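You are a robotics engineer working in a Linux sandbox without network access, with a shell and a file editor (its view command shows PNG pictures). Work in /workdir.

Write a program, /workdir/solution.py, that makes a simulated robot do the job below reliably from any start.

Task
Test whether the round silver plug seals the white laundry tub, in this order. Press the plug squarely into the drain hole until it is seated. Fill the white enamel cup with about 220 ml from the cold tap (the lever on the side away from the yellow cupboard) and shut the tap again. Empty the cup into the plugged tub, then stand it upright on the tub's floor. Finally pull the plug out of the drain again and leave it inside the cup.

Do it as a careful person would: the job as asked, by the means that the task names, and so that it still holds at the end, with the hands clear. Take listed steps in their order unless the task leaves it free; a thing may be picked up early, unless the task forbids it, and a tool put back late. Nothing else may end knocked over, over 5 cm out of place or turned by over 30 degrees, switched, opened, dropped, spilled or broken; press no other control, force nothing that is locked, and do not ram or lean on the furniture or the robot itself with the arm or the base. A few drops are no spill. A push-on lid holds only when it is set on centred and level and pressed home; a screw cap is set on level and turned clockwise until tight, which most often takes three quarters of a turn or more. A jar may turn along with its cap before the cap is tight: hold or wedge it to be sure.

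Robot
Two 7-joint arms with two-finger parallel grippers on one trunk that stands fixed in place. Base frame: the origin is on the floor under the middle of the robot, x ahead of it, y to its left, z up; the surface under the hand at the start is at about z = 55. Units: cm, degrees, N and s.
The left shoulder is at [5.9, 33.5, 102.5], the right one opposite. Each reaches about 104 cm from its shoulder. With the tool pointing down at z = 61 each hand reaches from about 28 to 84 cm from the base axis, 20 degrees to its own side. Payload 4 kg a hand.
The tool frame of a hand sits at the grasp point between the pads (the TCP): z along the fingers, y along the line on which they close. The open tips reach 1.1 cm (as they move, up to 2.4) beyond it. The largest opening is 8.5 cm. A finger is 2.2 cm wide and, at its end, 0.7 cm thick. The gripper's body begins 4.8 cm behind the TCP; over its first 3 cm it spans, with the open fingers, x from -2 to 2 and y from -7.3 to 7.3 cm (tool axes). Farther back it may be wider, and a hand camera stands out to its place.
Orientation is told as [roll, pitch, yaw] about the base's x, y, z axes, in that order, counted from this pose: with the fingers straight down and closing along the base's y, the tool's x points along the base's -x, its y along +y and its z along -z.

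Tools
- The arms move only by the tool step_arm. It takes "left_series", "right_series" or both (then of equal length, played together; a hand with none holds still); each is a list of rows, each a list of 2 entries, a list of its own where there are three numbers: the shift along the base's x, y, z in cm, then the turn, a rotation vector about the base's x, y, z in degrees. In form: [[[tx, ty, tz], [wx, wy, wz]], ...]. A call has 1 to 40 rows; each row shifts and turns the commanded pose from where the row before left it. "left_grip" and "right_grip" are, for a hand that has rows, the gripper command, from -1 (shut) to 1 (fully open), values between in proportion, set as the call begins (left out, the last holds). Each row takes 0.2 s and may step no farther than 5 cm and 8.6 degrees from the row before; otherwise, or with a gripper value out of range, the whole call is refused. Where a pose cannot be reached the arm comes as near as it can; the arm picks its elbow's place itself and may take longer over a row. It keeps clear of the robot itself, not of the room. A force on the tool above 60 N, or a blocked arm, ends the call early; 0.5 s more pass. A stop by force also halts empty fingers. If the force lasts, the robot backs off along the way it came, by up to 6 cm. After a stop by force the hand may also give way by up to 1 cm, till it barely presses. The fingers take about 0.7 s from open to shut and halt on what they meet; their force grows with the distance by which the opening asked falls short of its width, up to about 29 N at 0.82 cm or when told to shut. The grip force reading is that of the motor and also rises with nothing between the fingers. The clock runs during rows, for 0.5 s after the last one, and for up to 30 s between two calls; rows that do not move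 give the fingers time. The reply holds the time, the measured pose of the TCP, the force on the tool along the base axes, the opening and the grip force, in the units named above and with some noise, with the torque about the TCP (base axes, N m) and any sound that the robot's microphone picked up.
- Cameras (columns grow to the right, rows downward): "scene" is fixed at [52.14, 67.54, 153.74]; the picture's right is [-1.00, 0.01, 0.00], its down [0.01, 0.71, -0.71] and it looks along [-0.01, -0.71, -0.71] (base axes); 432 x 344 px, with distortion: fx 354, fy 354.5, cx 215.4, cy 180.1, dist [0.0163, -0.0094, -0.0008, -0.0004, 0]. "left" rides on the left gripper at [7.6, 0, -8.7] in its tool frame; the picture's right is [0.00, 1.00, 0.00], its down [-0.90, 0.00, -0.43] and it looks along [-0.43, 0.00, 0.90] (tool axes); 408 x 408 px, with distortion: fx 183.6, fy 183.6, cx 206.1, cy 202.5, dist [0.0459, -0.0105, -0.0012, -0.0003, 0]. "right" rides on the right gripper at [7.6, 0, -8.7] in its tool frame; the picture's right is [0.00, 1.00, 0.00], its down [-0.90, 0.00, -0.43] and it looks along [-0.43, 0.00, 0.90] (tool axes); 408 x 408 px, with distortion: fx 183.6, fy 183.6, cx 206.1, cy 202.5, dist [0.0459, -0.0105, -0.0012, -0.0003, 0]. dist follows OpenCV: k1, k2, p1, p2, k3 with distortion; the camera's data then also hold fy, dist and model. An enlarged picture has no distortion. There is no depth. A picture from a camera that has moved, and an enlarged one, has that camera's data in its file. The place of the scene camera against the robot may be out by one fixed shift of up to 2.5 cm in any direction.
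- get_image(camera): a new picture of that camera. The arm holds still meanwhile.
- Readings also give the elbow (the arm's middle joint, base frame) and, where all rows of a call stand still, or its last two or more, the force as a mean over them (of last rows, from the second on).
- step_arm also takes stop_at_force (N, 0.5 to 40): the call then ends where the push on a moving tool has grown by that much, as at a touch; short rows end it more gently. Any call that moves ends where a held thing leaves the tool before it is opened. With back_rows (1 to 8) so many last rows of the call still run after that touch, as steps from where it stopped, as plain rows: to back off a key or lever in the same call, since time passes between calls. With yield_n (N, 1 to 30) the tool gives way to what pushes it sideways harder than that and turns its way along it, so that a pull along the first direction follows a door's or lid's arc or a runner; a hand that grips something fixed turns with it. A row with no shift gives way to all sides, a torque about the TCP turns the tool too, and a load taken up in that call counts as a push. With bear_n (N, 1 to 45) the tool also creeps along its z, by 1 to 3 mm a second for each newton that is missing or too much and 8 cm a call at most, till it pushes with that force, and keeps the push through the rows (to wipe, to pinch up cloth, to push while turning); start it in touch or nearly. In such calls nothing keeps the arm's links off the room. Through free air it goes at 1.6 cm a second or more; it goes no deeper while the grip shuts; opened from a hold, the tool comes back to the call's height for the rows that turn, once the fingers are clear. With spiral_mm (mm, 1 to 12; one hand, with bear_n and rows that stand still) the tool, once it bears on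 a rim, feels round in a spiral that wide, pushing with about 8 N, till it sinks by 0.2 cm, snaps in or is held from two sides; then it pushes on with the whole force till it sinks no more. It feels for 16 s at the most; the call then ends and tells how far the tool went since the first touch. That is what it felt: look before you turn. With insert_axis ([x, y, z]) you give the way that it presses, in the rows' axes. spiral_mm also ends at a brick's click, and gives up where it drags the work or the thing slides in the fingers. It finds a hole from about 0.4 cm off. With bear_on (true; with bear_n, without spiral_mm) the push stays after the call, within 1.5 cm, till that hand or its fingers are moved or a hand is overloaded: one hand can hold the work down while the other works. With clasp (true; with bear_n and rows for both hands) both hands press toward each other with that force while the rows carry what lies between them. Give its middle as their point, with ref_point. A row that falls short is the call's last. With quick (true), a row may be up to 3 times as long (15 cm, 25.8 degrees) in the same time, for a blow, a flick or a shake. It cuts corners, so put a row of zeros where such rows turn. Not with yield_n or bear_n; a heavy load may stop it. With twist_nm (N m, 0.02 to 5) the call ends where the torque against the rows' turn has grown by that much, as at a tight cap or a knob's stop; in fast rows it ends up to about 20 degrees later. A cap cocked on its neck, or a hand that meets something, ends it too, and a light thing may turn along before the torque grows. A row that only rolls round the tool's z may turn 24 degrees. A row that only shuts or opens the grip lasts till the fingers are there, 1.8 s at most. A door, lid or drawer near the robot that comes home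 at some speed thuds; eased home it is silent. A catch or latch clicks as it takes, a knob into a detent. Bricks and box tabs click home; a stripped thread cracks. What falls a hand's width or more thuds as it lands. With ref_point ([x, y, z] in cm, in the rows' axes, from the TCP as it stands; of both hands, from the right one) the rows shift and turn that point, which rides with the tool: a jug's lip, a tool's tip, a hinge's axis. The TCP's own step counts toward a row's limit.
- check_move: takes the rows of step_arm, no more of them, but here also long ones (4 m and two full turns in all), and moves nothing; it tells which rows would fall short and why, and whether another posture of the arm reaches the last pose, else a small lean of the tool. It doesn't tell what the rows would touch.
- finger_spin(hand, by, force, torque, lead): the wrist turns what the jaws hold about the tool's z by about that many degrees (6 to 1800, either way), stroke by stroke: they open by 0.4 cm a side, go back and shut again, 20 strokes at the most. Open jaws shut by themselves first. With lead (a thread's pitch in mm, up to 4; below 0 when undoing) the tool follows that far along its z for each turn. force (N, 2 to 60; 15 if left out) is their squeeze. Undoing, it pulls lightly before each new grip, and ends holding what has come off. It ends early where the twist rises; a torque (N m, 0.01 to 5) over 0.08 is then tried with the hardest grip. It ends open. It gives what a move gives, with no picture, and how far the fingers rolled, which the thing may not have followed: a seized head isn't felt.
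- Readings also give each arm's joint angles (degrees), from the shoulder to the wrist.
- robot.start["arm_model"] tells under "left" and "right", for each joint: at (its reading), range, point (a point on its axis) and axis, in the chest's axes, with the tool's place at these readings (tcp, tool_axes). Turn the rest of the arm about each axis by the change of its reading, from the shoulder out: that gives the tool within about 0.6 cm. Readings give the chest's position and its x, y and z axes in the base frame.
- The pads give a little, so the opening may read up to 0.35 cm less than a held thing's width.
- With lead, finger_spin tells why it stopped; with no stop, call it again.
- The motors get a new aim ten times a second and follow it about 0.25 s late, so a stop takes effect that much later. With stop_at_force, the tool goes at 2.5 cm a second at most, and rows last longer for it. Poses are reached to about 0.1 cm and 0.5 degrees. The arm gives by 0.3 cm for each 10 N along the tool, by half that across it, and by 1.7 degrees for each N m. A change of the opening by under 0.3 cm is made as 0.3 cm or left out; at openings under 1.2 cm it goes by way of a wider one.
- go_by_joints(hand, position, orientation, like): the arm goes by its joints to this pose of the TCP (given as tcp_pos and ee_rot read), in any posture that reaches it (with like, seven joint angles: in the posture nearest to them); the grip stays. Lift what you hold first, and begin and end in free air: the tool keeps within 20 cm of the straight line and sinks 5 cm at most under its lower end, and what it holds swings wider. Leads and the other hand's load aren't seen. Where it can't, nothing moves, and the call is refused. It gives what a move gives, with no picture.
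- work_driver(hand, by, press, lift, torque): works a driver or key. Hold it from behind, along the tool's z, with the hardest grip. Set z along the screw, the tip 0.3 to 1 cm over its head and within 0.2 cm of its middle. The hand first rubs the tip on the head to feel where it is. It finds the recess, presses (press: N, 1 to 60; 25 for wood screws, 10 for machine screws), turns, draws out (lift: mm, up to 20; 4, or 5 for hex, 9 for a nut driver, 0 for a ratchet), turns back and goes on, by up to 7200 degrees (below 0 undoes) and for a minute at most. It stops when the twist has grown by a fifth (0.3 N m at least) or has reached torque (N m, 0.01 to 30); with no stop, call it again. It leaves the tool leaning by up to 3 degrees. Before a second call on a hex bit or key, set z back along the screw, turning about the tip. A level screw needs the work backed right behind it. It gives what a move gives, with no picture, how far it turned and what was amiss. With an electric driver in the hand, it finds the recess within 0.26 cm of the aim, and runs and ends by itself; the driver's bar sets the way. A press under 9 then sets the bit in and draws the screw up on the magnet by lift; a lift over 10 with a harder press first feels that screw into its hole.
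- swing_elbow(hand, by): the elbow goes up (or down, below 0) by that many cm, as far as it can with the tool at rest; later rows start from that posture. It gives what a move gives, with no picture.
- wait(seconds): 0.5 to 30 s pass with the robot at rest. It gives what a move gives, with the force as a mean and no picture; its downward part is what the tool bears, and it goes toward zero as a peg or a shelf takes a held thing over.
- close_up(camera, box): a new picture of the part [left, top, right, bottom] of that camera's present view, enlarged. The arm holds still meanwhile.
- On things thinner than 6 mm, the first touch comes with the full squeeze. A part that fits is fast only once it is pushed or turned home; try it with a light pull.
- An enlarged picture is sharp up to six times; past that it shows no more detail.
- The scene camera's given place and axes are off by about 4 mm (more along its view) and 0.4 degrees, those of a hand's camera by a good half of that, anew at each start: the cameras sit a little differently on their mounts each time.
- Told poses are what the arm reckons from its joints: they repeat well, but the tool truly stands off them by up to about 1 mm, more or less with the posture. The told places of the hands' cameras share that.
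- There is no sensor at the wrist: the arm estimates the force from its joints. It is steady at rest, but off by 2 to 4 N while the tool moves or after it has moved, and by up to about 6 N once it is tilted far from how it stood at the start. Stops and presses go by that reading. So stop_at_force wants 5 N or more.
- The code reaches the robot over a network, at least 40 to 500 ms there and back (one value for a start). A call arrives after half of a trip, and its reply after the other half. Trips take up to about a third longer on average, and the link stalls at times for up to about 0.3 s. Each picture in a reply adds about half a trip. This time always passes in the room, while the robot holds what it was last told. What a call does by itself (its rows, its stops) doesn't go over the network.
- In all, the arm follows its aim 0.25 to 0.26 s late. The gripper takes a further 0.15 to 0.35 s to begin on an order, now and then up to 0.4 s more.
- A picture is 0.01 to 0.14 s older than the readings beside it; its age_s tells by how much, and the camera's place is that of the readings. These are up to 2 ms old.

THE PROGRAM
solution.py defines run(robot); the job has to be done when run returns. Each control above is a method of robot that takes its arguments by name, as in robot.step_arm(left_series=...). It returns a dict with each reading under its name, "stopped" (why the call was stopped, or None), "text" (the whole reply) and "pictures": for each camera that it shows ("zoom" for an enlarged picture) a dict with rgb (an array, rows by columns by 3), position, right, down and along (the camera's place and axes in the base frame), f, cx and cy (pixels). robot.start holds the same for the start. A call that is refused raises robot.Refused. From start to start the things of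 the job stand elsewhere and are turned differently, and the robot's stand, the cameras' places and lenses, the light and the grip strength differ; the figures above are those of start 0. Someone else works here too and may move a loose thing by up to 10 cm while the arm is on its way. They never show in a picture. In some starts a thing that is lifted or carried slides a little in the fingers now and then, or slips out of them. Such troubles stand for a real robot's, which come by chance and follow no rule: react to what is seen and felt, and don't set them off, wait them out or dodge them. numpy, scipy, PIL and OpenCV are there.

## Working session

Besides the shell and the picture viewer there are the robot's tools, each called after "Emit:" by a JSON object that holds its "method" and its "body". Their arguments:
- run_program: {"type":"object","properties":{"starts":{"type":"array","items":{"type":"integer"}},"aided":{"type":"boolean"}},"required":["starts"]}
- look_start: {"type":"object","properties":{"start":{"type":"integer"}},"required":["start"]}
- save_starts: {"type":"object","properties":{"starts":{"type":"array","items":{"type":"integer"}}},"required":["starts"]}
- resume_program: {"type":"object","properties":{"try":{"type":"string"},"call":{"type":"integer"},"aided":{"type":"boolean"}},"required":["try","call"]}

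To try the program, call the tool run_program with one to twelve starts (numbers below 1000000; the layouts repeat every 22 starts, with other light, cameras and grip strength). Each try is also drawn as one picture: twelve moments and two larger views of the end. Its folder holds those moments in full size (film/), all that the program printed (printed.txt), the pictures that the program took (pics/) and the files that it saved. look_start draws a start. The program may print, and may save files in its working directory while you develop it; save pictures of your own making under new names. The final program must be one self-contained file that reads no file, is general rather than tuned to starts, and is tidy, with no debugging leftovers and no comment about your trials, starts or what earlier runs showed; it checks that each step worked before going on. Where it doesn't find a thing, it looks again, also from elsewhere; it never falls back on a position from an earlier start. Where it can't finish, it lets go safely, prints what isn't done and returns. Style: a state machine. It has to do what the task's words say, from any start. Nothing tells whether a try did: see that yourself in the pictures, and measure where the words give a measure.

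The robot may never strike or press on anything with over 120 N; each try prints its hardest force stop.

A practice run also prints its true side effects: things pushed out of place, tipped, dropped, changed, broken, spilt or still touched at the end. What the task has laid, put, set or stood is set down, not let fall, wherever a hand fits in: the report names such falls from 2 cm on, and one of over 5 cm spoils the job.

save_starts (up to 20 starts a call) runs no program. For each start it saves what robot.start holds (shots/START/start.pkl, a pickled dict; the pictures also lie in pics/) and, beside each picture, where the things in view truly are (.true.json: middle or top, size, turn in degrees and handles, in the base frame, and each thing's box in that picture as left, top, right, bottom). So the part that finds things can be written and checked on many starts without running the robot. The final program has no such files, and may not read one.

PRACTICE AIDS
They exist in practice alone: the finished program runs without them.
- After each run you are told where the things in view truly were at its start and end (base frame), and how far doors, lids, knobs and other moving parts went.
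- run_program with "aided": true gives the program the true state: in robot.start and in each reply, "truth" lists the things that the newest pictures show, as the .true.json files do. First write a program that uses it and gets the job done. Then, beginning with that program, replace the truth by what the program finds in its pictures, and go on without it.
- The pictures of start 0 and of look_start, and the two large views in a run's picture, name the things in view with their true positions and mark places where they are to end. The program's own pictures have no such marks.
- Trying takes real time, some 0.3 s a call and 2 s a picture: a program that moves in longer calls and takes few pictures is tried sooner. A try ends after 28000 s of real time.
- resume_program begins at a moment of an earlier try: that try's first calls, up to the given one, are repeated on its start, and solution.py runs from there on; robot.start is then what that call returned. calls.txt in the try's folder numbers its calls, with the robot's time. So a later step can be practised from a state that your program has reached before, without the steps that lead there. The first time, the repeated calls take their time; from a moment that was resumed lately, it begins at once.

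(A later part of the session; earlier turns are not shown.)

```bash
cd /workdir && ls && wc -l src/*.py sol.py solution_v3.py && cat build.py && cat src/a_head.py
```

```text
__pycache__
aided.py
build.py
d1.txt
d2.txt
dev.py
drop.py
drop2.py
dry.py
ds.py
e1.py
e10.py
e11.py
e12.py
e2.py
e3.py
e4.py
e5.py
e6.py
e7.py
e8.py
e9.py
ed.py
f1.py
f2.py
g1.py
g2.py
g3.py
g4.py
g5.py
grid.py
kin.py
last.py
lib0.py
m1.py
m2.py
m3.py
m4.py
mg.py
mont.py
ortho.py
pics
pl.py
pz.py
rep.py
res.py
res_cfg.txt
runs
shots
sol.py
solution.py
solution_025.py
solution_v3.py
src
src_v1
src_v2
src_v3
start0
t1.py
t10.py
t2.py
t3.py
t4.py
t5.py
t6.py
t7.py
t8.py
t9.py
tab.py
tr.py
v
vk.py
vp.py
w1.py
w2.py
w3.py
   303 src/a_head.py
   312 src/b_plan.py
   211 src/c_moves.py
   245 src/d_see.py
   576 src/e_job.py
  1647 sol.py
  1509 solution_v3.py
  4803 total
import glob
src=''.join(open(f).read() for f in sorted(glob.glob('/workdir/src/[a-z]_*.py')))
open('/workdir/sol.py','w').write(src)
"""Leak test of a laundry tub: plug the drain, pour in a measured cup of cold water, unplug.

Lengths are in cm and angles in degrees. Once the tub has been found, everything is reckoned in
its frame: the origin on the ground under the drain, x toward the tap, y toward the hot side, z up.
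A pose of a hand is (x, y, z, heading, lean, roll); see `attitude`.
"""
from collections import Counter, deque
from contextlib import suppress

import cv2
import numpy as np
from scipy import ndimage
from scipy.sparse.csgraph import dijkstra
from scipy.spatial.transform import Rotation

HANDS = ("left", "right")
CLEARANCE = 0.25                           # the least free space that a planned hand keeps
UP = np.array([0.0, 0.0, 1.0])
FINGERS_DOWN = np.diag([-1.0, 1.0, -1.0])  # the tool's axes at a reading of no roll, pitch or yaw
CAMERA = np.array([7.6, 0.0, -8.7])        # a hand camera's place in its tool frame
CAMERA_AXES = np.array([[0.0, 1.0, 0.0], [-0.903, 0.0, -0.43], [-0.43, 0.0, 0.903]])    # right, down, along

# The tub and its tap.
FLOOR, DECK = 55.0, 86.0
BASIN = (-24.7, 18.7, 25.2)                # front, back and half width of the floor
SHELL = (-27.55, 33.75, 28.0)              # the same outside, with the deck
TAP_X, OUTLET_X, OUTLET_Z = 27.2, 8.2, 107.5
LEVER_PIVOT = np.array([TAP_X, 0.0, 91.0])
COLD_LEVER = np.array([TAP_X, -7.2, 97.5])
FLANGE_R = 4.5

# The plug and the cup.
PLUG_R, PLUG_HEIGHT, KNOB_Z = 3.4, 2.7, 2.2
BEAD_R, WALL_R, BORE_R = 4.33, 4.12, 3.95
CUP_HEIGHT, CUP_BOTTOM = 8.0, 0.4
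RIM = FLOOR + CUP_HEIGHT
FILL_SPOT = np.array([OUTLET_X + 1.0, 0.0, FLOOR])
DRAIN = np.array([0.0, 0.0, FLOOR])
WANTED_ML = 220.0


class Setback(Exception):
    """A step did not work; `state` names the state to go on from, if not the same one."""

    def __init__(self, what, state=None):
        super().__init__(what)
        self.state = state


class NoWay(Setback):
    """The arms cannot do a movement as things stand."""


# ---------------------------------------------------------------- geometry

def turn(rotvec):
    return Rotation.from_rotvec(np.radians(rotvec)).as_matrix()


def bearing(angle):
    """Level unit vectors at these angles from x."""
    a = np.radians(angle)
    return np.stack([np.cos(a), np.sin(a), np.zeros_like(a)], -1)


def level(vectors):
    return vectors * [1, 1, 0]


def apart(a, b):
    return float(np.linalg.norm(level(a - b)))


def wrapped(angle):
    return (angle + 180.0) % 360.0 - 180.0


def attitude(poses):
    """Tool axes: the fingers lean from straight down toward the heading, then roll about
    themselves. At roll 0 the camera is on the low side of the hand, at 180 on top."""
    a = np.asarray(poses, float)[..., 3:].reshape(-1, 3) * [1, -1, 1] + [0, 180, 0]
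    return Rotation.from_euler("ZYZ", a, degrees=True).as_matrix().reshape(np.shape(poses)[:-1] + (3, 3))


def pose(position, heading, lean, roll):
    angles = np.stack(np.broadcast_arrays(heading, lean, roll), -1).astype(float)
    return np.concatenate(np.broadcast_arrays(np.asarray(position, float), angles), -1)


def pose_of(position, axes):
    heading, lean, roll = Rotation.from_matrix(axes).as_euler("ZYZ", degrees=True).T
    return pose(position, heading, 180 - lean, roll)


def shifted(poses, by):
    out = np.array(poses, float)
    out[..., :3] += by
    return out


def backed(poses, distance):
    """The poses drawn back along their fingers."""
    return shifted(poses, -attitude(poses)[..., 2] * distance)


def between(keys, cm=3.0, degrees=12.0):
    """Poses along the straight lines through key poses (..., keys, 6), and each one's leg."""
    out, legs = [keys[..., 0, :]], [0]
    for leg in range(1, keys.shape[-2]):
        a, b = keys[..., leg - 1, :], keys[..., leg, :]
        span = np.linalg.norm((b - a)[..., :3], axis=-1).max(), np.abs((b - a)[..., 3:]).sum(-1).max()
        count = int(max(1, np.ceil(span[0] / cm), np.ceil(span[1] / degrees)))
        out += [a + (b - a) * k / count for k in range(1, count + 1)]
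        legs += [leg] * count
    return np.stack(out, -2), np.array(legs)


def ring(radius, count):
    return radius * bearing(np.arange(count) * 360.0 / count)


def balls(centres, radius):
    centres = np.asarray(centres, float)
    return np.concatenate([centres, np.broadcast_to(radius, centres.shape[:-1])[..., None]], -1)


def placed(shape, position, axes):
    """Balls given in a moving frame, at each of its places."""
    centres = shape[..., :3] @ np.swapaxes(axes, -1, -2) + position[..., None, :]
    return np.concatenate([centres, np.broadcast_to(shape[..., 3:], centres.shape[:-1] + (1,))], -1)


def pad_reach(width):
    """How far the finger tips stand beyond the TCP at this opening."""
    return np.sqrt(5.715 ** 2 - (width / 2 - 0.49) ** 2) - 3.3


def hand_shape(width):
    """Balls that cover a hand with this opening, in its tool frame."""
    tip, half = pad_reach(width), width / 2
    side = [(x, half + y, tip - z, r) for x in (-0.7, 0.7) for y, z, r in ((0.35, 0.4, 0.45), (0.5, 1.7, 0.6))]
    side += [(0, half + 0.8, tip - 3.1, 1.2), (0, half + 0.9, tip - 4.9, 1.7), (0, half + 2.2, tip - 5.1, 1.3),
             (0, half / 2 + 4.1, tip / 2 - 6.3, 1.3), (0, 5.7, -7.6, 1.5), (0, 2.5, -7.0, 2.6),
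             (7.7, 0.8, -9.8, 2.7), (5.3, 2.4, -15.3, 3.0)]
    middle = [(0, 0, -4.8, 2.4), (0, 0, -9.5, 4.0), (-3.6, 0, -10, 2.6)]
    wrist = [(0, 0, z, 4.2) for z in (-13, -17, -21, -25)]
    return np.array(side + [(x, -y, z, r) for x, y, z, r in side] + middle + wrist, float)


def plug_shape(foot):
    return balls(foot + ring(PLUG_R - 0.5, 10) + UP, 0.5)


def cup_shape(foot, handle):
    body = [balls(foot + ring(BEAD_R - 1.5, 8) + z * UP, 1.7) for z in (2.3, 6.6)]
    return np.vstack(body + [balls([foot + 5.8 * bearing(handle) + 5.0 * UP], 2.0)])


# ---------------------------------------------------------------- the room

def box_distance(points, low, high):
    out = np.maximum(np.subtract(low, points, dtype=points.dtype), np.subtract(points, high, dtype=points.dtype))
    return np.linalg.norm(np.maximum(out, 0), axis=-1) + np.minimum(out.max(-1), 0)


def rod_distance(points, a, b, radius):
    along = np.subtract(b, a)
    part = np.clip((points - a) @ along / (along @ along), 0, 1)
    return np.linalg.norm(points - a - part[..., None] * along, axis=-1) - radius


def tap_rods():
    reach = (TAP_X - OUTLET_X) / 2
    arch = [(TAP_X, 0, DECK)] + [(TAP_X - reach + reach * np.cos(a), 0, 112 + reach * np.sin(a))
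                                 for a in np.linspace(0, np.pi, 6)] + [(OUTLET_X, 0, OUTLET_Z + 1)]
    return [(a, b, 1.5) for a, b in zip(arch, arch[1:])] + [
        ((TAP_X, 0, DECK), (TAP_X, 0, 93.5), 2.4), ((TAP_X, -6.3, 91), (TAP_X, 6.3, 91), 1.25),
        ((TAP_X, 6.4, 91), (TAP_X, 7.3, 98.4), 0.8), ((TAP_X, -6.4, 91), (TAP_X, -7.3, 98.4), 0.8)]


class Room:
    """What an arm has to keep clear of: the furniture, the robot's stand and loose `things` (balls)."""
    FAR = 8.0
    FURNITURE = [((-14, 88, 0), (40, 300, 300)), ((24, -67, 0), (40, -45, 300)), ((-30, -300, 0), (40, -73, 300))]

    def __init__(self, frame, things=(), water=False):
        self.frame = frame
        self.things = np.vstack([np.zeros((0, 4)), *things])
        self.rods = tap_rods() + [((OUTLET_X, 0, RIM), (OUTLET_X, 0, OUTLET_Z), 1.0)] * water

    def gap(self, shape, headroom=1.0):
        """The free space round each of these balls, counted up to FAR. Heights are known better
        than places, so the space over the floor and the deck may count `headroom` times."""
        p, radius = shape[..., :3].reshape(-1, 3), shape[..., 3].ravel()
        inside = np.minimum(np.minimum(p[:, 0] - BASIN[0], BASIN[1] - p[:, 0]), BASIN[2] - np.abs(p[:, 1]))
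        shell = box_distance(p, (SHELL[0], -SHELL[2], 0), (SHELL[1], SHELL[2], DECK))
        gap = np.where(inside > 0, np.hypot(inside, np.maximum(p[:, 2] - DECK, 0)), shell)
        gap = np.where((shell < p[:, 2] - DECK + 1e-6) & (inside <= 0), radius + (shell - radius) * headroom, gap)
        gap = np.minimum(np.minimum(gap, SHELL[1] - p[:, 0]), radius + (p[:, 2] - FLOOR - radius) * headroom)
        reach = radius + self.FAR
        near = np.abs(p[:, 1]) > 45 - reach
        for low, high in self.FURNITURE:
            gap[near] = np.minimum(gap[near], box_distance(p[near], low, high))
        near = (np.abs(p[:, 1]) < 8 + reach) & (p[:, 0] > OUTLET_X - 2 - reach) & (p[:, 2] < 124 + reach)
        gap[near] = np.minimum(gap[near], np.min([rod_distance(p[near], *rod) for rod in self.rods], 0))
        if len(self.things):
            centres, sizes = self.things[:, :3], self.things[:, 3]
            near = box_distance(p, centres.min(0), centres.max(0)) < sizes.max() + reach
            square = (p[near] ** 2).sum(1)[:, None] + (centres ** 2).sum(1) - 2 * p[near] @ centres.T
            gap[near] = np.minimum(gap[near], (np.sqrt(np.maximum(square, 0)) - sizes).min(1))
        x, y, z = self.frame.to_base(p).T
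        stand = np.minimum(np.hypot(np.maximum(x - 18, 0), np.maximum(z - 76, 0)), np.hypot(x, y) - 6)
        gap = np.minimum(gap, np.minimum(stand, x + 28))
        return np.minimum(gap - radius, self.FAR).reshape(shape.shape[:-1])


class Frame:
    """Where the tub stands in the robot's base frame."""

    def __init__(self, x=0.0, y=0.0, angle=0.0):
        self.origin, self.angle, self.axes = np.array([x, y, 0.0]), angle, turn(angle * UP)

    def to_base(self, points):
        return points @ self.axes.T + self.origin

    def from_base(self, points):
        return (points - self.origin) @ self.axes


# ---------------------------------------------------------------- the arms

class Arm:
    """The kinematics of one arm in the tub's frame; postures are rows of seven joint angles."""

    def __init__(self, model, chest, chest_axes, frame):
        axes = np.array(chest_axes, float) @ frame.axes
        self.zero = np.array(model["at"], float)
        self.low, self.high = np.array(model["range"], float).T
        self.points = frame.from_base(np.array(chest, float)) + np.array(model["point"] + [model["tcp"]]) @ axes
        self.axes = np.array(model["axis"]) @ axes
        self.axes /= np.linalg.norm(self.axes, axis=1, keepdims=True)
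        self.tool = Rotation.from_matrix((np.array(model["tool_axes"]) @ axes).T).as_matrix()
        self.cross = np.array([np.cross(np.eye(3), axis) for axis in self.axes])

    def forward(self, postures):
        """The TCP, the tool's axes, and the joints' points and axes."""
        angles = np.radians(np.atleast_2d(postures) - self.zero)[..., None, None]
        turned = np.broadcast_to(np.eye(3), (len(angles), 3, 3))
        points, axes = [np.broadcast_to(self.points[0], (len(angles), 3))], []
        for i, k in enumerate(self.cross):
            axes.append(turned @ self.axes[i])
            turned = turned @ (np.eye(3) + np.sin(angles[:, i]) * k + (1 - np.cos(angles[:, i])) * (k @ k))
            points.append(points[-1] + turned @ (self.points[i + 1] - self.points[i]))
        return points[7], turned @ self.tool, np.stack(points[:7], 1), np.stack(axes, 1)

    def reach(self, postures, position, axes, steps):
        """Moves the joints as little as it can toward tool poses, like the arm's own controller.
        Gives the postures and what is left of the way."""
        for step in range(steps + 1):
            tcp, tool, points, joint_axes = self.forward(postures)
            rest = np.c_[(position - tcp) / 30, Rotation.from_matrix(axes @ np.swapaxes(tool, 1, 2)).as_rotvec()]
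            if step == steps:
                return postures, 30 * np.linalg.norm(rest, axis=1)
            rates = np.concatenate([np.cross(joint_axes, tcp[:, None] - points) / 30, joint_axes], 2)
            damped = np.swapaxes(rates, 1, 2) @ rates + 1e-3 * np.eye(6)
            move = (rates @ np.linalg.solve(damped, rest[..., None]))[..., 0]
            move *= np.minimum(1, 0.5 / (np.abs(move).max(1, keepdims=True) + 1e-9))
            postures = np.clip(postures + np.degrees(move), self.low, self.high)

    def links(self, postures):
        """Balls that cover the arm from the shoulder to the wrist, with the TCP and the tool's axes."""
        tcp, tool, points, _ = self.forward(postures)
        shoulder, elbow, wrist = points[:, 1:2], points[:, 3:4], points[:, 5:6]
        part = np.linspace(0.2, 1, 5)[:, None]
        centres = np.concatenate([shoulder + (elbow - shoulder) * part[1:], elbow + (wrist - elbow) * part], 1)
        return balls(centres, [6, 6, 6.5, 7.5, 6.5, 5.5, 5, 5, 6]), tcp, tool

    def base(self):
        return balls(self.points[1] - np.outer([0, 8, 16, 24], UP), 6.5)

    def body(self, posture, width):
        links, tcp, tool = self.links(posture)
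        return np.vstack([self.base(), links[0], placed(hand_shape(width), tcp, tool)[0]])

    def slack(self, postures):
        """The least room that any joint has left."""
        return np.minimum(postures - self.low, self.high - postures).min(-1)

    def link_gap(self, links, room, hand):
        """The least free space round the links, also between the upper arm and the hand."""
        upper = np.concatenate([np.broadcast_to(self.base(), (len(links), 4, 4)), links[:, :3]], 1)
        ends = np.concatenate([links[:, -1:], hand[:, ::3]], 1)
        spans = np.linalg.norm(upper[:, None, :, :3] - ends[:, :, None, :3], axis=-1)
        return np.minimum(room.gap(links).min(1), (spans - upper[:, None, :, 3] - ends[..., 3:]).min((1, 2)) - 2)

    def natural(self, wrists, rng):
        """Random postures with the elbow up that roughly face these places of the wrist."""
        low, high = [-45, -20, -70, 40, -130, -100, -150], [45, 70, 70, 130, 130, 100, 150]
        postures = rng.uniform(low, high, (len(wrists), 7))
        toward, ahead = wrists - self.points[1], np.cross(self.axes[1], UP)
        swing = np.degrees(np.arctan2(toward[:, 1], toward[:, 0]) - np.arctan2(ahead[1], ahead[0]))
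        postures[:, 0] += wrapped(self.zero[0] + self.axes[0, 2] * swing)
        return np.clip(postures, self.low, self.high)
```

```bash
cd /workdir && cat src/b_plan.py
```

```text
# ---------------------------------------------------------------- planning

class Options:
    """Ways to do one movement: key poses (n, keys, 6) with a cost for each way. `load` (balls,
    as they stand at the key `taken`) rides in the hand from there to the key `left`."""

    def __init__(self, keys, cost, width, load=None, taken=0, left=0, clearance=CLEARANCE):
        self.keys, self.cost, self.width = np.stack(keys, 1), np.array(cost, float), width
        self.load, self.taken, self.left, self.clearance = load, taken, left, clearance

    def shape(self, rows, leg):
        hand = np.broadcast_to(hand_shape(self.width), (len(rows),) + hand_shape(self.width).shape)
        if self.load is None or not self.taken < leg <= self.left:
            return hand
        grasp = self.keys[rows, self.taken]
        axes = np.swapaxes(attitude(grasp), 1, 2)
        return np.concatenate([hand, placed(self.load, -(axes @ grasp[:, :3, None])[..., 0], axes)], 1)


def crowding(gap, wanted):
    return np.maximum(1 - gap / wanted, 0) ** 2


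def rehearse(arm, room, options, rows, postures):
    """Plays these options from these first postures; gives a cost for each, infinite where it fails."""
    path, legs = between(options.keys[rows])
    axes, postures = attitude(path), postures.copy()
    worst, alive = np.zeros((4, len(rows))), np.arange(len(rows))
    for step, leg in enumerate(legs):
        q, miss = arm.reach(postures[alive], path[alive, step, :3], axes[alive, step], 3)
        links, tcp, tool = arm.links(q)
        gap, slack = arm.link_gap(links, room, placed(hand_shape(options.width), tcp, tool)), arm.slack(q)
        odd = crowding(np.abs(q[:, 1]), 15) + crowding(np.abs(q[:, 5]), 20) + crowding(q[:, 3], 35)
        jump = np.abs(q - postures[alive]).max(1)
        worst[:, alive] = np.maximum(worst[:, alive], [crowding(gap, 7), crowding(slack, 30), odd, jump / 60])
        postures[alive] = q
        alive = alive[(miss < 0.3) & (gap > 1.0) & (slack > 5) & (jump < 35)]
        if not len(alive):
            break
    cost = np.full(len(rows), np.inf)
    cost[alive] = np.array([6, 3, 1.5, 1]) @ worst[:, alive]
    return cost


def screen(arm, room, options):
    """The cost of options for the hand alone; infinite where it is out of reach, touches or
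    was not tried because there are enough."""
    wrists = options.keys[..., :3] - 31 * attitude(options.keys)[..., 2]
    stretch = np.linalg.norm(wrists - arm.points[1], axis=-1)
    guess = options.cost + 2 * crowding(73 - stretch.max(1), 8)
    waiting = np.flatnonzero((stretch.max(1) < 72.5) & (stretch.min(1) > 26) & np.isfinite(guess))
    waiting = waiting[np.argsort(guess[waiting] + 3 * (waiting * 0.618 % 1))]
    cost = np.full(len(guess), np.inf)
    for first in range(0, len(waiting), 500):
        rows = waiting[first:first + 500]
        path, legs = between(options.keys[rows], 3.0, 15.0)
        alive, total, least = np.arange(len(rows)), np.zeros(len(rows)), np.full(len(rows), Room.FAR)
        for step in np.argsort(np.arange(len(legs)) * 0.618 % 1):
            at = path[alive, step]
            gap = room.gap(placed(options.shape(rows[alive], legs[step]), at[:, :3], attitude(at)), headroom=4).min(1)
            total[alive] += crowding(gap, 5) / len(legs)
            least[alive] = np.minimum(least[alive], gap)
            alive = alive[gap > options.clearance]
            if not len(alive):
                break
        cost[rows[alive]] = (guess[rows] + 4 * total + 3 * crowding(least, 2.5))[alive]
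        if np.isfinite(cost).sum() > 300:
            break
    return cost


def best_ways(arm, room, options, posture, rng, count=8):
    """The cheapest options for this arm that differ well, each as (cost, row, first posture)."""
    cost = screen(arm, room, options)
    rows = np.argsort(cost + rng.uniform(0, 1.5, len(cost)))[:min(160, np.isfinite(cost).sum())]
    if not len(rows):
        return []
    rows = np.resize(rows, min(1600, 60 * len(rows)))
    first, axes = options.keys[rows, 0], attitude(options.keys[rows, 0])
    seeds = arm.natural(first[:, :3] - 31 * axes[..., 2], rng)
    seeds[:len(rows) // 8] = posture
    seeds, miss = arm.reach(seeds, first[:, :3], axes, 24)
    good = (miss < 0.1) & (arm.slack(seeds) > 8)
    rows, seeds = rows[good], seeds[good]
    if not len(rows):
        return []
    cost = cost[rows] + rehearse(arm, room, options, rows, seeds) + joint_distance(seeds, posture) / 150
    ways = []
    while len(ways) < count and np.isfinite(cost).any():
        best = cost.argmin()
        ways.append((cost[best], rows[best], seeds[best]))
        cost[joint_distance(seeds, seeds[best]) < 20 + 8 * len(ways)] = np.inf
    return ways


def joint_distance(a, b):
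    return np.linalg.norm((a - b) * [1, 1, 0.8, 0.8, 0.5, 0.5, 0.3], axis=-1)


def route(arm, room, shape, start, goal, rng):
    """Postures that lead from start to goal in straight, free lines of the joints, or None."""
    def gaps(postures):
        links, tcp, tool = arm.links(postures)
        hand = placed(shape, tcp, tool)
        return np.minimum(arm.link_gap(links, room, hand), room.gap(hand).min(1))

    ends = np.array([start, goal])
    allowed = gaps(ends) - 0.3

    def free(postures):
        eased = allowed + 0.1 * joint_distance(postures[:, None], ends)
        return gaps(postures) > np.minimum(eased.min(1), 3.5)

    mix = rng.choice([0, 1, 0.3, 0.5, 0.7], (700, 1))
    spread = rng.uniform(5, 45, (700, 1)) * [1, 1, 1, 1, 1.5, 1.2, 1.5]
    nodes = np.clip(start + mix * (goal - start) + spread * rng.normal(size=(700, 7)), arm.low + 10, arm.high - 10)
    nodes = np.vstack([ends, nodes[gaps(nodes) > np.minimum(4.5, allowed.min() + 2)][:200]])
    length = joint_distance(nodes[:, None], nodes) + 10
    checked = np.zeros(length.shape, bool)
    for _ in range(900):
        before = dijkstra(length, indices=0, return_predecessors=True)[1]
        if before[1] < 0:
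            return None
        chain = [1]
        while chain[-1]:
            chain.append(before[chain[-1]])
        for a, b in zip(chain, chain[1:]):
            if not checked[a, b]:
                checked[a, b] = checked[b, a] = True
                if not free(np.linspace(nodes[a], nodes[b], int(length[a, b] / 2.5))).all():
                    length[a, b] = length[b, a] = 0
                    break
        else:
            return nodes[chain[::-1]]
    return None


# ---------------------------------------------------------------- the robot

def other(hand):
    return HANDS[1 - HANDS.index(hand)]


class Body:
    """The robot's controls and readings in the tub's frame, and its planned movements."""

    def __init__(self, robot):
        self.robot, self.readings = robot, dict(robot.start)
        self.rng = np.random.default_rng(0)
        self.rest = {}
        self.set_frame(Frame())

    def set_frame(self, frame):
        start = self.robot.start
        self.frame = frame
        self.arms = {hand: Arm(start["arm_model"][hand], start["chest position"], start["chest axes"], frame)
                     for hand in HANDS}

    def call(self, control, **arguments):
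        try:
            reply = getattr(self.robot, control)(**arguments)
        except self.robot.Refused as refusal:
            raise Setback(f"{control} was refused: {refusal}") from None
        self.readings.update(reply)
        return reply

    def tcp(self, hand):
        return self.frame.from_base(np.array(self.readings[hand + "_tcp_pos"]))

    def axes(self, hand):
        turned = Rotation.from_euler("xyz", self.readings[hand + "_ee_rot"], degrees=True).as_matrix()
        return self.frame.axes.T @ turned @ FINGERS_DOWN

    def posture(self, hand):
        return np.array(self.readings[hand + "_joint angles"], float)

    def width(self, hand):
        return self.readings[hand + "_width"]

    def force(self, hand):
        return np.array(self.readings[hand + "_wrist_force"]) @ self.frame.axes

    def clock(self):
        return self.readings["clock"]

    def picture(self, hand, points):
        """A picture from a hand's camera, enlarged so that these points just fit in."""
        lens = self.robot.start["pictures"][hand]
        size = len(lens["rgb"])
        seen = (points - self.tcp(hand) - self.axes(hand) @ CAMERA) @ self.axes(hand) @ CAMERA_AXES.T
        pixels = np.clip(lens["f"] * seen[:, :2] / np.maximum(seen[:, 2:], 1) + [lens["cx"], lens["cy"]], 0, size)
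        half = np.clip(np.ptp(pixels, axis=0).max() / 2 + 3, size / 12, size / 2)
        middle = np.clip((pixels.min(0) + pixels.max(0)) / 2, half, size - half)
        box = [int(edge) for edge in (*(middle - half), *(middle + half))]
        return Picture(self.call("close_up", camera=hand, box=box)["pictures"]["zoom"], self.frame)

    def wait(self, seconds):
        self.call("wait", seconds=float(np.clip(seconds, 0.5, 30)))

    def grip(self, hand, width):
        """Drives the fingers to this opening; 0 squeezes with all force."""
        command = min(width / 4.25 - 1, 1.0)
        self.call("step_arm", **{hand + "_series": [[[0, 0, 0], [0, 0, 0]]] * 3, hand + "_grip": command})

    def step(self, hand, shifts, turns, **options):
        """Runs rows given in the tub's frame; tells why they were stopped, if they were."""
        rows = np.stack([shifts, turns], 1) @ self.frame.axes.T
        for first in range(0, len(rows), 40):
            stopped = self.call("step_arm", **{hand + "_series": rows[first:first + 40].tolist()}, **options)["stopped"]
            if stopped:
                return stopped
        return None

    def nudge(self, hand, shift, cm=1.0, **options):
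        count = int(np.linalg.norm(shift) / cm) + 1
        return self.step(hand, np.tile(np.divide(shift, count), (count, 1)), np.zeros((count, 3)), **options)

    def bear(self, hand, way, newtons):
        """Pushes that way with this force for a moment."""
        still = np.zeros((12, 3))
        self.step(hand, still, still, bear_n=newtons, insert_axis=(self.frame.axes @ way).tolist())

    def press(self, hand, newtons):
        """Presses straight down, giving way sideways as the arm bends, and comes back along the
        same steps so as not to drag anything. Tells whether the force was reached."""
        rest, push, steps = self.force(hand), np.zeros(3), []
        while push[2] < newtons and len(steps) < 9:
            steps.append(0.08 * level(push) - np.clip((newtons - push[2]) / 15, 0.2, 0.6) * UP)
            self.nudge(hand, steps[-1], cm=0.3)
            push = self.force(hand) - rest
        self.step(hand, np.repeat(steps[::-1], 2, 0) / -2, np.zeros((2 * len(steps), 3)))
        return push[2] >= newtons

    def follow(self, hand, keys, cm=2.0, degrees=5.0, **options):
        """Goes from where the hand is through these key poses, and checks that it has arrived."""
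        path = between(np.atleast_2d(keys), cm, degrees)[0]
        points = np.vstack([self.tcp(hand), path[:, :3]])
        axes = np.concatenate([[self.axes(hand)], attitude(path)])
        shifts = np.diff(points, axis=0)
        turns = np.degrees(Rotation.from_matrix(axes[1:] @ np.swapaxes(axes[:-1], 1, 2)).as_rotvec())
        parts = np.ceil(np.maximum(np.linalg.norm(shifts, axis=1) / cm, np.linalg.norm(turns, axis=1) / degrees) - 0.01)
        parts = np.maximum(parts, 1).astype(int)
        stopped = self.step(hand, *(np.repeat(rows / parts[:, None], parts, 0) for rows in (shifts, turns)), **options)
        if stopped or np.linalg.norm(self.tcp(hand) - points[-1]) > 1.5:
            raise Setback(f"the {hand} hand did not get through: {stopped or 'it fell short'}")

    def withdraw(self, hand):
        """Draws a hand back and up, away from whatever lies at its fingers, as far as there is room."""
        tcp, tool = self.tcp(hand), self.axes(hand)
        ways = np.array([9 * UP, 6 * UP - 4 * tool[:, 2], 2 * UP - 8 * tool[:, 2], -8 * tool[:, 2]])
        path = tcp + ways[:, None] * np.linspace(0.1, 1, 10)[:, None]
        gaps = Room(self.frame).gap(placed(hand_shape(self.width(hand)), path, tool)).min(2)
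        best = (np.minimum(gaps, 2).sum(1) + 5 * np.minimum(gaps.min(1), 0.5)).argmax()
        self.nudge(hand, ways[best] * np.cumprod(gaps[best] > min(gaps[best, 0], 0.5) - 0.2).mean(), stop_at_force=15)

    def travel(self, hand, goal, things):
        """Takes an arm to a posture by its joints, round everything; tells whether there is a way."""
        arm, beside = self.arms[hand], other(hand)
        room = Room(self.frame, [*things, self.arms[beside].body(self.posture(beside), self.width(beside))])
        stops = route(arm, room, hand_shape(self.width(hand)), self.posture(hand), goal, self.rng)
        if stops is None:
            return False
        for a, b in zip(stops, stops[1:]):
            count = int(np.ceil(joint_distance(a, b) / 35))
            for posture in np.linspace(a, b, count + 1)[1:]:
                tcp, tool = (value[0] for value in arm.forward(posture)[:2])
                angles = Rotation.from_matrix(self.frame.axes @ tool @ FINGERS_DOWN).as_euler("xyz", degrees=True)
                reply = self.call("go_by_joints", hand=hand, position=self.frame.to_base(tcp).tolist(),
                                  orientation=angles.tolist(), like=posture.tolist())
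                if reply["stopped"] or joint_distance(self.posture(hand), posture) > 20:
                    raise Setback(f"the {hand} arm did not get through: {reply['stopped'] or 'it went astray'}")
        return True

    def rest_posture(self, hand):
        """A posture drawn back toward the shoulder, out of the other arm's way."""
        if hand not in self.rest:
            wanted = np.array([22.0, 38.0 if hand == "left" else -38.0, 112.0])
            offset = self.rng.normal(0, 5, (300, 3))
            keys = [pose(self.frame.from_base(wanted + offset), self.rng.uniform(-180, 180, 300), 0, 0)]
            options = Options(keys, np.linalg.norm(offset, axis=1) / 5, 3.0)
            ways = best_ways(self.arms[hand], Room(self.frame), options, self.posture(hand), self.rng)
            self.rest[hand] = ways[0][2] if ways else self.posture(hand)
        return self.rest[hand]

    def park(self, hand, things):
        goal = self.rest_posture(hand)
        if joint_distance(self.posture(hand), goal) > 15 and not self.travel(hand, goal, things):
            raise Setback(f"there is no free way to draw the {hand} arm back")

    def engage(self, options, things, aims=(), busy=None, water=False):
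        """Picks the best hand and option, parks the other arm and travels to the first key pose.
        `things` stay in the way throughout, `aims` until then. With `busy`, a hand and the balls
        of the room that its arm needs, that arm stays where it is."""
        ways, rooms = [], {}
        if options.load is not None:
            options.load[:, 3] -= np.maximum(0.5 - Room(self.frame, things).gap(options.load, headroom=4), 0)
        for hand in [other(busy[0])] if busy else HANDS:
            beside = busy[1] if busy else self.arms[other(hand)].body(self.rest_posture(other(hand)), 4.0)
            rooms[hand] = Room(self.frame, [*things, beside], water)
            found = best_ways(self.arms[hand], rooms[hand], options, self.posture(hand), self.rng)
            ways += [(*way, hand) for way in found]
        for _, row, posture, hand in sorted(ways, key=lambda way: way[0]):
            if not busy:
                self.park(other(hand), [*things, *aims])
            if abs(self.width(hand) - options.width) > 0.3:
                self.grip(hand, options.width)
            if self.travel(hand, posture, [*things, *aims]) and np.isfinite(
                    rehearse(self.arms[hand], rooms[hand], options, [row], self.posture(hand)[None])[0]):
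                return hand, options.keys[row].copy()
        raise NoWay("no free way was found")
```

```bash
cd /workdir && cat src/c_moves.py
```

```text
# ---------------------------------------------------------------- the movements of the job

WAYS = 12000            # options drawn for each movement
PLUG_OPENING, CUP_OPENING, LEVER_OPENING = 3.8, 3.0, 4.0
RIGHTING_LIFT = 6.0     # room under a fallen thing while it is turned
LEVER_ANGLE = 7.2       # opens the tap to a thin, straight stream


def scatter(rng, low, high):
    return rng.uniform(low, high, (WAYS,) + np.shape(low))


def at_height(poses, z):
    out = np.array(poses, float)
    out[..., 2] = z
    return out


def path_length(keys):
    return sum(np.linalg.norm((b - a)[:, :3], axis=1) for a, b in zip(keys, keys[1:]))


def view_options(rng, room, target, distances, slants, spread, earlier=()):
    """Poses from which a hand's camera sees `spread` cm round the target, clear of its own fingers
    and, if it can be done, well away from the `earlier` places of a camera."""
    distance, slant = scatter(rng, *distances), scatter(rng, *slants)
    line = attitude(pose(target, scatter(rng, -180, 180), slant, scatter(rng, -180, 180)))
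    axes, camera = line @ turn([0, 7, 0]), target - line[..., 2] * distance[:, None]
    part = np.linspace(0.12, 1, 12)[:, None] * (distance / (distance + 1.25 * spread))[:, None, None]
    sight = balls(camera[:, None] + (target - camera)[:, None] * part, spread * part[..., 0])
    cost = 2 * crowding(distances[1] - distance, 15)
    cost += sum(8 * crowding(np.linalg.norm(camera - place, axis=1), 20) for place in earlier)
    cost[room.gap(sight, headroom=100).min(1) < 0.5] = np.inf
    return Options([pose_of(camera - axes @ CAMERA, axes)], cost, 1.5)


def knob_grasps(rng, room, foot, leans, depth, clearance=CLEARANCE):
    """Grasps on the plug's knob at which the open hand is clear of the room."""
    heading, lean, roll = scatter(rng, -180, 180), scatter(rng, *leans), rng.choice([0, 180], WAYS)
    height = KNOB_Z - scatter(rng, 0, 0.3) * (lean > 55)
    grasp = backed(pose(foot + height[:, None] * UP, heading, lean, roll), depth)
    free = room.gap(placed(hand_shape(PLUG_OPENING), grasp[:, :3], attitude(grasp)), headroom=4).min(1) > clearance
    if not free.any():
        raise NoWay("there is no room for the fingers at the plug")
    return rng.choice(grasp[free], WAYS)


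def view_slant(poses):
    """How far from straight down a hand's camera looks at what lies ahead of the fingers."""
    return np.abs(poses[:, 4] + 22 * np.cos(np.radians(poses[:, 5])))


def plug_options(rng, room, foot, goal, leans, clearance):
    """Keys: look, grasp, lifted, drawn out, two on the way, over the goal, set down, look."""
    grasp, lift = knob_grasps(rng, room, foot, leans, 1.6, clearance), scatter(rng, 0.1, 1.0)
    lifted = shifted(grasp, lift[:, None] * UP)
    down = shifted(grasp, goal - foot)
    down[:, 3] += rng.normal(0, 50, WAYS).clip(-110, 110)
    over = shifted(down, 5 * UP)
    rise, drawn = rng.choice([0, 0.3, 2, 10], WAYS), scatter(rng, 0, 7) * (foot[2] > RIM)
    out = shifted(lifted, rise[:, None] * UP - bearing(grasp[:, 3]) * drawn[:, None])
    high, low = (0.7 * grasp + 0.3 * down), (0.2 * grasp + 0.8 * down)
    if foot[2] > down[0, 2] + 10:
        high[:, :3] = np.c_[scatter(rng, [0, -17], [12, 17]), out[:, 2]]
        low[:, :3] = high[:, :3] * [0.5, 0.8, 0] + scatter(rng, FLOOR + 12, FLOOR + 20)[:, None] * UP
    else:
        high, low = out, at_height(over, np.maximum(out[:, 2], over[:, 2]))
    keys = [backed(grasp, 11), grasp, lifted, out, high, low, over, down, backed(down, 11)]
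    cost = (grasp[:, 4] / 35) ** 2 + (view_slant(grasp) / 60) ** 2 + path_length(keys) / 40
    cost += np.abs(down[:, 3] - grasp[:, 3]) / 120 + (rise < 1) + 4 * crowding(lift, 0.8)
    return Options(keys, cost, PLUG_OPENING, plug_shape(foot), 1, 7, clearance)


def press_options(rng, foot):
    """Keys: over the knob, and on it with the shut finger tips."""
    lean = scatter(rng, 0, 10) * (scatter(rng, 0, 1) < 0.5)
    on = backed(pose(foot + PLUG_HEIGHT * UP, scatter(rng, -180, 180), lean, rng.choice([0, 180], WAYS)), pad_reach(0))
    return Options([shifted(on, 10 * UP), on], lean / 3, 0.0)


def stow_options(rng, room, foot, cup_foot):
    """Keys: look, grasp, lifted, over the cup."""
    grasp = knob_grasps(rng, room, foot, (0, 4), 1.9)
    lifted = shifted(grasp, (CUP_HEIGHT + 1.5) * UP)
    over = shifted(lifted, level(cup_foot - foot))
    over[:, 3] += rng.normal(0, 20, WAYS)
    cost = grasp[:, 4] / 4 + np.abs(over[:, 3] - grasp[:, 3]) / 120
    return Options([backed(grasp, 11), grasp, lifted, over], cost, PLUG_OPENING, plug_shape(foot), 1, 3)


def wall_grasps(rng, foot, handle, leans):
    """Grasps astride the cup's wall, the side of the cup that each takes, and what each costs.
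    The part of the pads that is under the rim is centred where the wall runs along them."""
    side, lean = scatter(rng, -180, 180), scatter(rng, *leans)
    heading = side + rng.choice([-90, 90], WAYS)
    slope = np.radians(lean)
    depth = 3.55 * np.cos(slope) - 0.95 * np.sin(slope)
    ahead = 0.5 * depth * np.tan(slope)
    tips = foot + (WALL_R - 0.2 - 0.4 * np.sin(slope))[:, None] * bearing(side) + ahead[:, None] * bearing(heading)
    tips[:, 2] += CUP_HEIGHT - depth
    grasp = backed(pose(tips, heading, lean, rng.choice([0, 180], WAYS)), pad_reach(1))
    off_handle = np.abs(wrapped(side - handle))
    cost = 4 * crowding(off_handle, 130) + (view_slant(grasp) / 60) ** 2
    return grasp, side, np.where(off_handle < 55 + lean / 3, np.inf, cost)


def moved_round(grasp, foot, goal, angle):
    """The grasp on a thing that has been taken from `foot` to `goal` and turned by `angle`."""
    out = grasp.copy()
    out[:, :3] = goal + Rotation.from_rotvec(np.radians(angle)[:, None] * UP).apply(grasp[:, :3] - foot)
    out[:, 3] += angle
    return out


def above(grasp):
    return shifted(backed(grasp, 4), 6 * UP)


def landing(foot, grasp, down):
    """Where a thing that is grasped at `foot` stands when the hand is at `down`."""
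    return down[:3] + turn((down[3] - grasp[3]) * UP) @ (foot - grasp[:3])


def standing_room(rng, shoulder):
    """Places for the cup beside the drain, and a cost for those that upright fingers hardly reach."""
    places = DRAIN + scatter(rng, 11.5, 16)[:, None] * bearing(scatter(rng, 50, 310))
    return places, 10 * crowding(70 - np.linalg.norm(level(places - shoulder), axis=1), 10)


def carry_options(rng, foot, handle, goal, dislike=0):
    """Keys: look, over the wall, grasp, lifted, on the way, over the goal, set down, clear, look."""
    grasp, side, cost = wall_grasps(rng, foot, handle, (0, 30))
    angle = rng.normal(0, 60, WAYS).clip(-150, 150)
    down = moved_round(grasp, foot, goal, angle)
    lift = scatter(rng, 3.5, 5)[:, None] * UP
    way = shifted((grasp + down) / 2, lift + level(rng.normal(0, 5, (WAYS, 3))))
    keys = [above(grasp), shifted(grasp, 4.5 * UP), grasp, shifted(grasp, lift), way,
            shifted(down, lift), down, shifted(down, 4.5 * UP), above(down)]
    cost += (grasp[:, 4] / 25) ** 2 + path_length(keys) / 30 + np.abs(angle) / 150 + dislike
    return Options(keys, cost + handle_cost(goal, handle + angle), CUP_OPENING, cup_shape(foot, handle), 2, 6)


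def handle_cost(foot, handle):
    """The cost of a handle that points toward the drain."""
    toward_drain = np.degrees(np.arctan2(-foot[..., 1], -foot[..., 0]))
    return 6 * crowding(np.abs(wrapped(handle - toward_drain)), 110)


def pour_options(rng, foot, handle, goal, dislike):
    """Keys: look, over the wall, grasp, lifted, ready, tipped, ready, over the goal, set down, clear, look.
    The cup is taken with leaning fingers, so that half a roll of the hand tips it past level."""
    grasp, side, cost = wall_grasps(rng, foot, handle, (36, 44))
    angle = rng.normal(0, 35, WAYS)
    place = scatter(rng, [-14, -16, FLOOR + 2], [12, 16, FLOOR + 25])
    ready = moved_round(grasp, foot, place, angle)
    tipped = ready.copy()
    tipped[:, 4] = 115 - grasp[:, 4]
    tipped[:, 5] += 180 * np.sign(np.sin(np.radians(side - grasp[:, 3])))
    turned = angle + rng.normal(0, 25, WAYS)
    down = moved_round(grasp, foot, goal, turned)
    lift = 4.5 * UP
    keys = [above(grasp), shifted(grasp, lift), grasp, shifted(grasp, lift), ready, tipped, ready,
            shifted(down, 6.5 * UP), down, shifted(down, lift), above(down)]
    cost += (place[:, 2] - FLOOR) / 8 + path_length(keys) / 60 + handle_cost(goal, handle + turned) / 2 + dislike
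    return Options(keys, cost, CUP_OPENING, cup_shape(foot, handle), 2, 8)


def righting_options(rng, thing, lie, tilt, grasp, opening, shape):
    """Keys: look, near, grasp, lifted, turned to the new tilt, set down, near, look.
    The grasps and the thing's shape are given for it upright at the origin. Where its tilt is
    kept, it is laid down so that a leaning hand can come at it next time."""
    def grasp_at(foot, axes):
        return pose_of(foot + (axes @ grasp[:, :3, None])[..., 0], axes @ attitude(grasp))

    foot, axes = thing.frames(lie, thing.tilt)
    goal, kept = scatter(rng, [-17, -17, 0], [11, 17, 0]), tilt == thing.tilt
    outward = np.degrees(np.arctan2(goal[:, 1], goal[:, 0] + 6))
    goal[:, 2] = outward + 180 * kept + scatter(rng, -25, 25)
    up, down = grasp_at(foot, axes), grasp_at(*thing.frames(goal, tilt))
    swing = wrapped(down[:, 3] - up[:, 3])
    twist = wrapped(down[:, 5] - up[:, 5] - swing)
    down[:, 3], down[:, 5] = up[:, 3] + swing, up[:, 5] + swing + twist
    keys = [backed(up, 10), backed(up, 5), up, shifted(up, RIGHTING_LIFT * UP),
            shifted(down, RIGHTING_LIFT * UP), down, backed(down, 5), backed(down, 10)]
    cost = (up[:, 4] ** 2 + down[:, 4] ** 2) / 50 ** 2 + (np.abs(twist) + np.abs(outward)) / 120 + tilt / 20
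    cost[(np.linalg.norm(level(goal), axis=1) < 9) | (kept & (np.abs(outward) > 70))] = np.inf
    return Options(keys, cost, opening, placed(shape, foot, axes), 2, 5)


def cup_righting(rng, lie, upright):
    """The lying cup is taken by its wall, well above its handle, which rests on the floor on either side."""
    grasp, side, _ = wall_grasps(rng, np.zeros(3), 0, (35, 56))
    grasp = rng.choice(grasp[(np.abs(side) > 100) & (np.abs(wrapped(grasp[:, 3])) < 60)], WAYS)
    shape = np.vstack([cup_shape(np.zeros(3), handle) for handle in (-55, 55)])
    return righting_options(rng, FALLEN_CUP, lie, 0 if upright else FALLEN_CUP.tilt, grasp, CUP_OPENING, shape)


def plug_righting(rng, lie, upright):
    """The overturned plug is taken across its disc and set on its edge, from where it tips on to its face."""
    lean, tilt = scatter(rng, 85, 130 if upright else 170), scatter(rng, 30, 60) if upright else FALLEN_PLUG.tilt
    grasp = backed(pose(0.35 * UP, rng.normal(0, 22, WAYS), lean, rng.choice([0, 180], WAYS)), 0.6)
    return righting_options(rng, FALLEN_PLUG, lie, tilt, grasp, 8.5, plug_shape(np.zeros(3)))


def lever_options(rng):
    """Keys: look, and grasp on the cold lever from the front."""
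    heading, lean = scatter(rng, -12, 32), scatter(rng, 55, 92)
    grasp = backed(pose(COLD_LEVER, heading, lean, rng.choice([0, 180], WAYS)), scatter(rng, 0.6, 1.2)[:, None])
    return Options([backed(grasp, 8), grasp], (heading / 25) ** 2 + ((lean - 80) / 30) ** 2, LEVER_OPENING)
```

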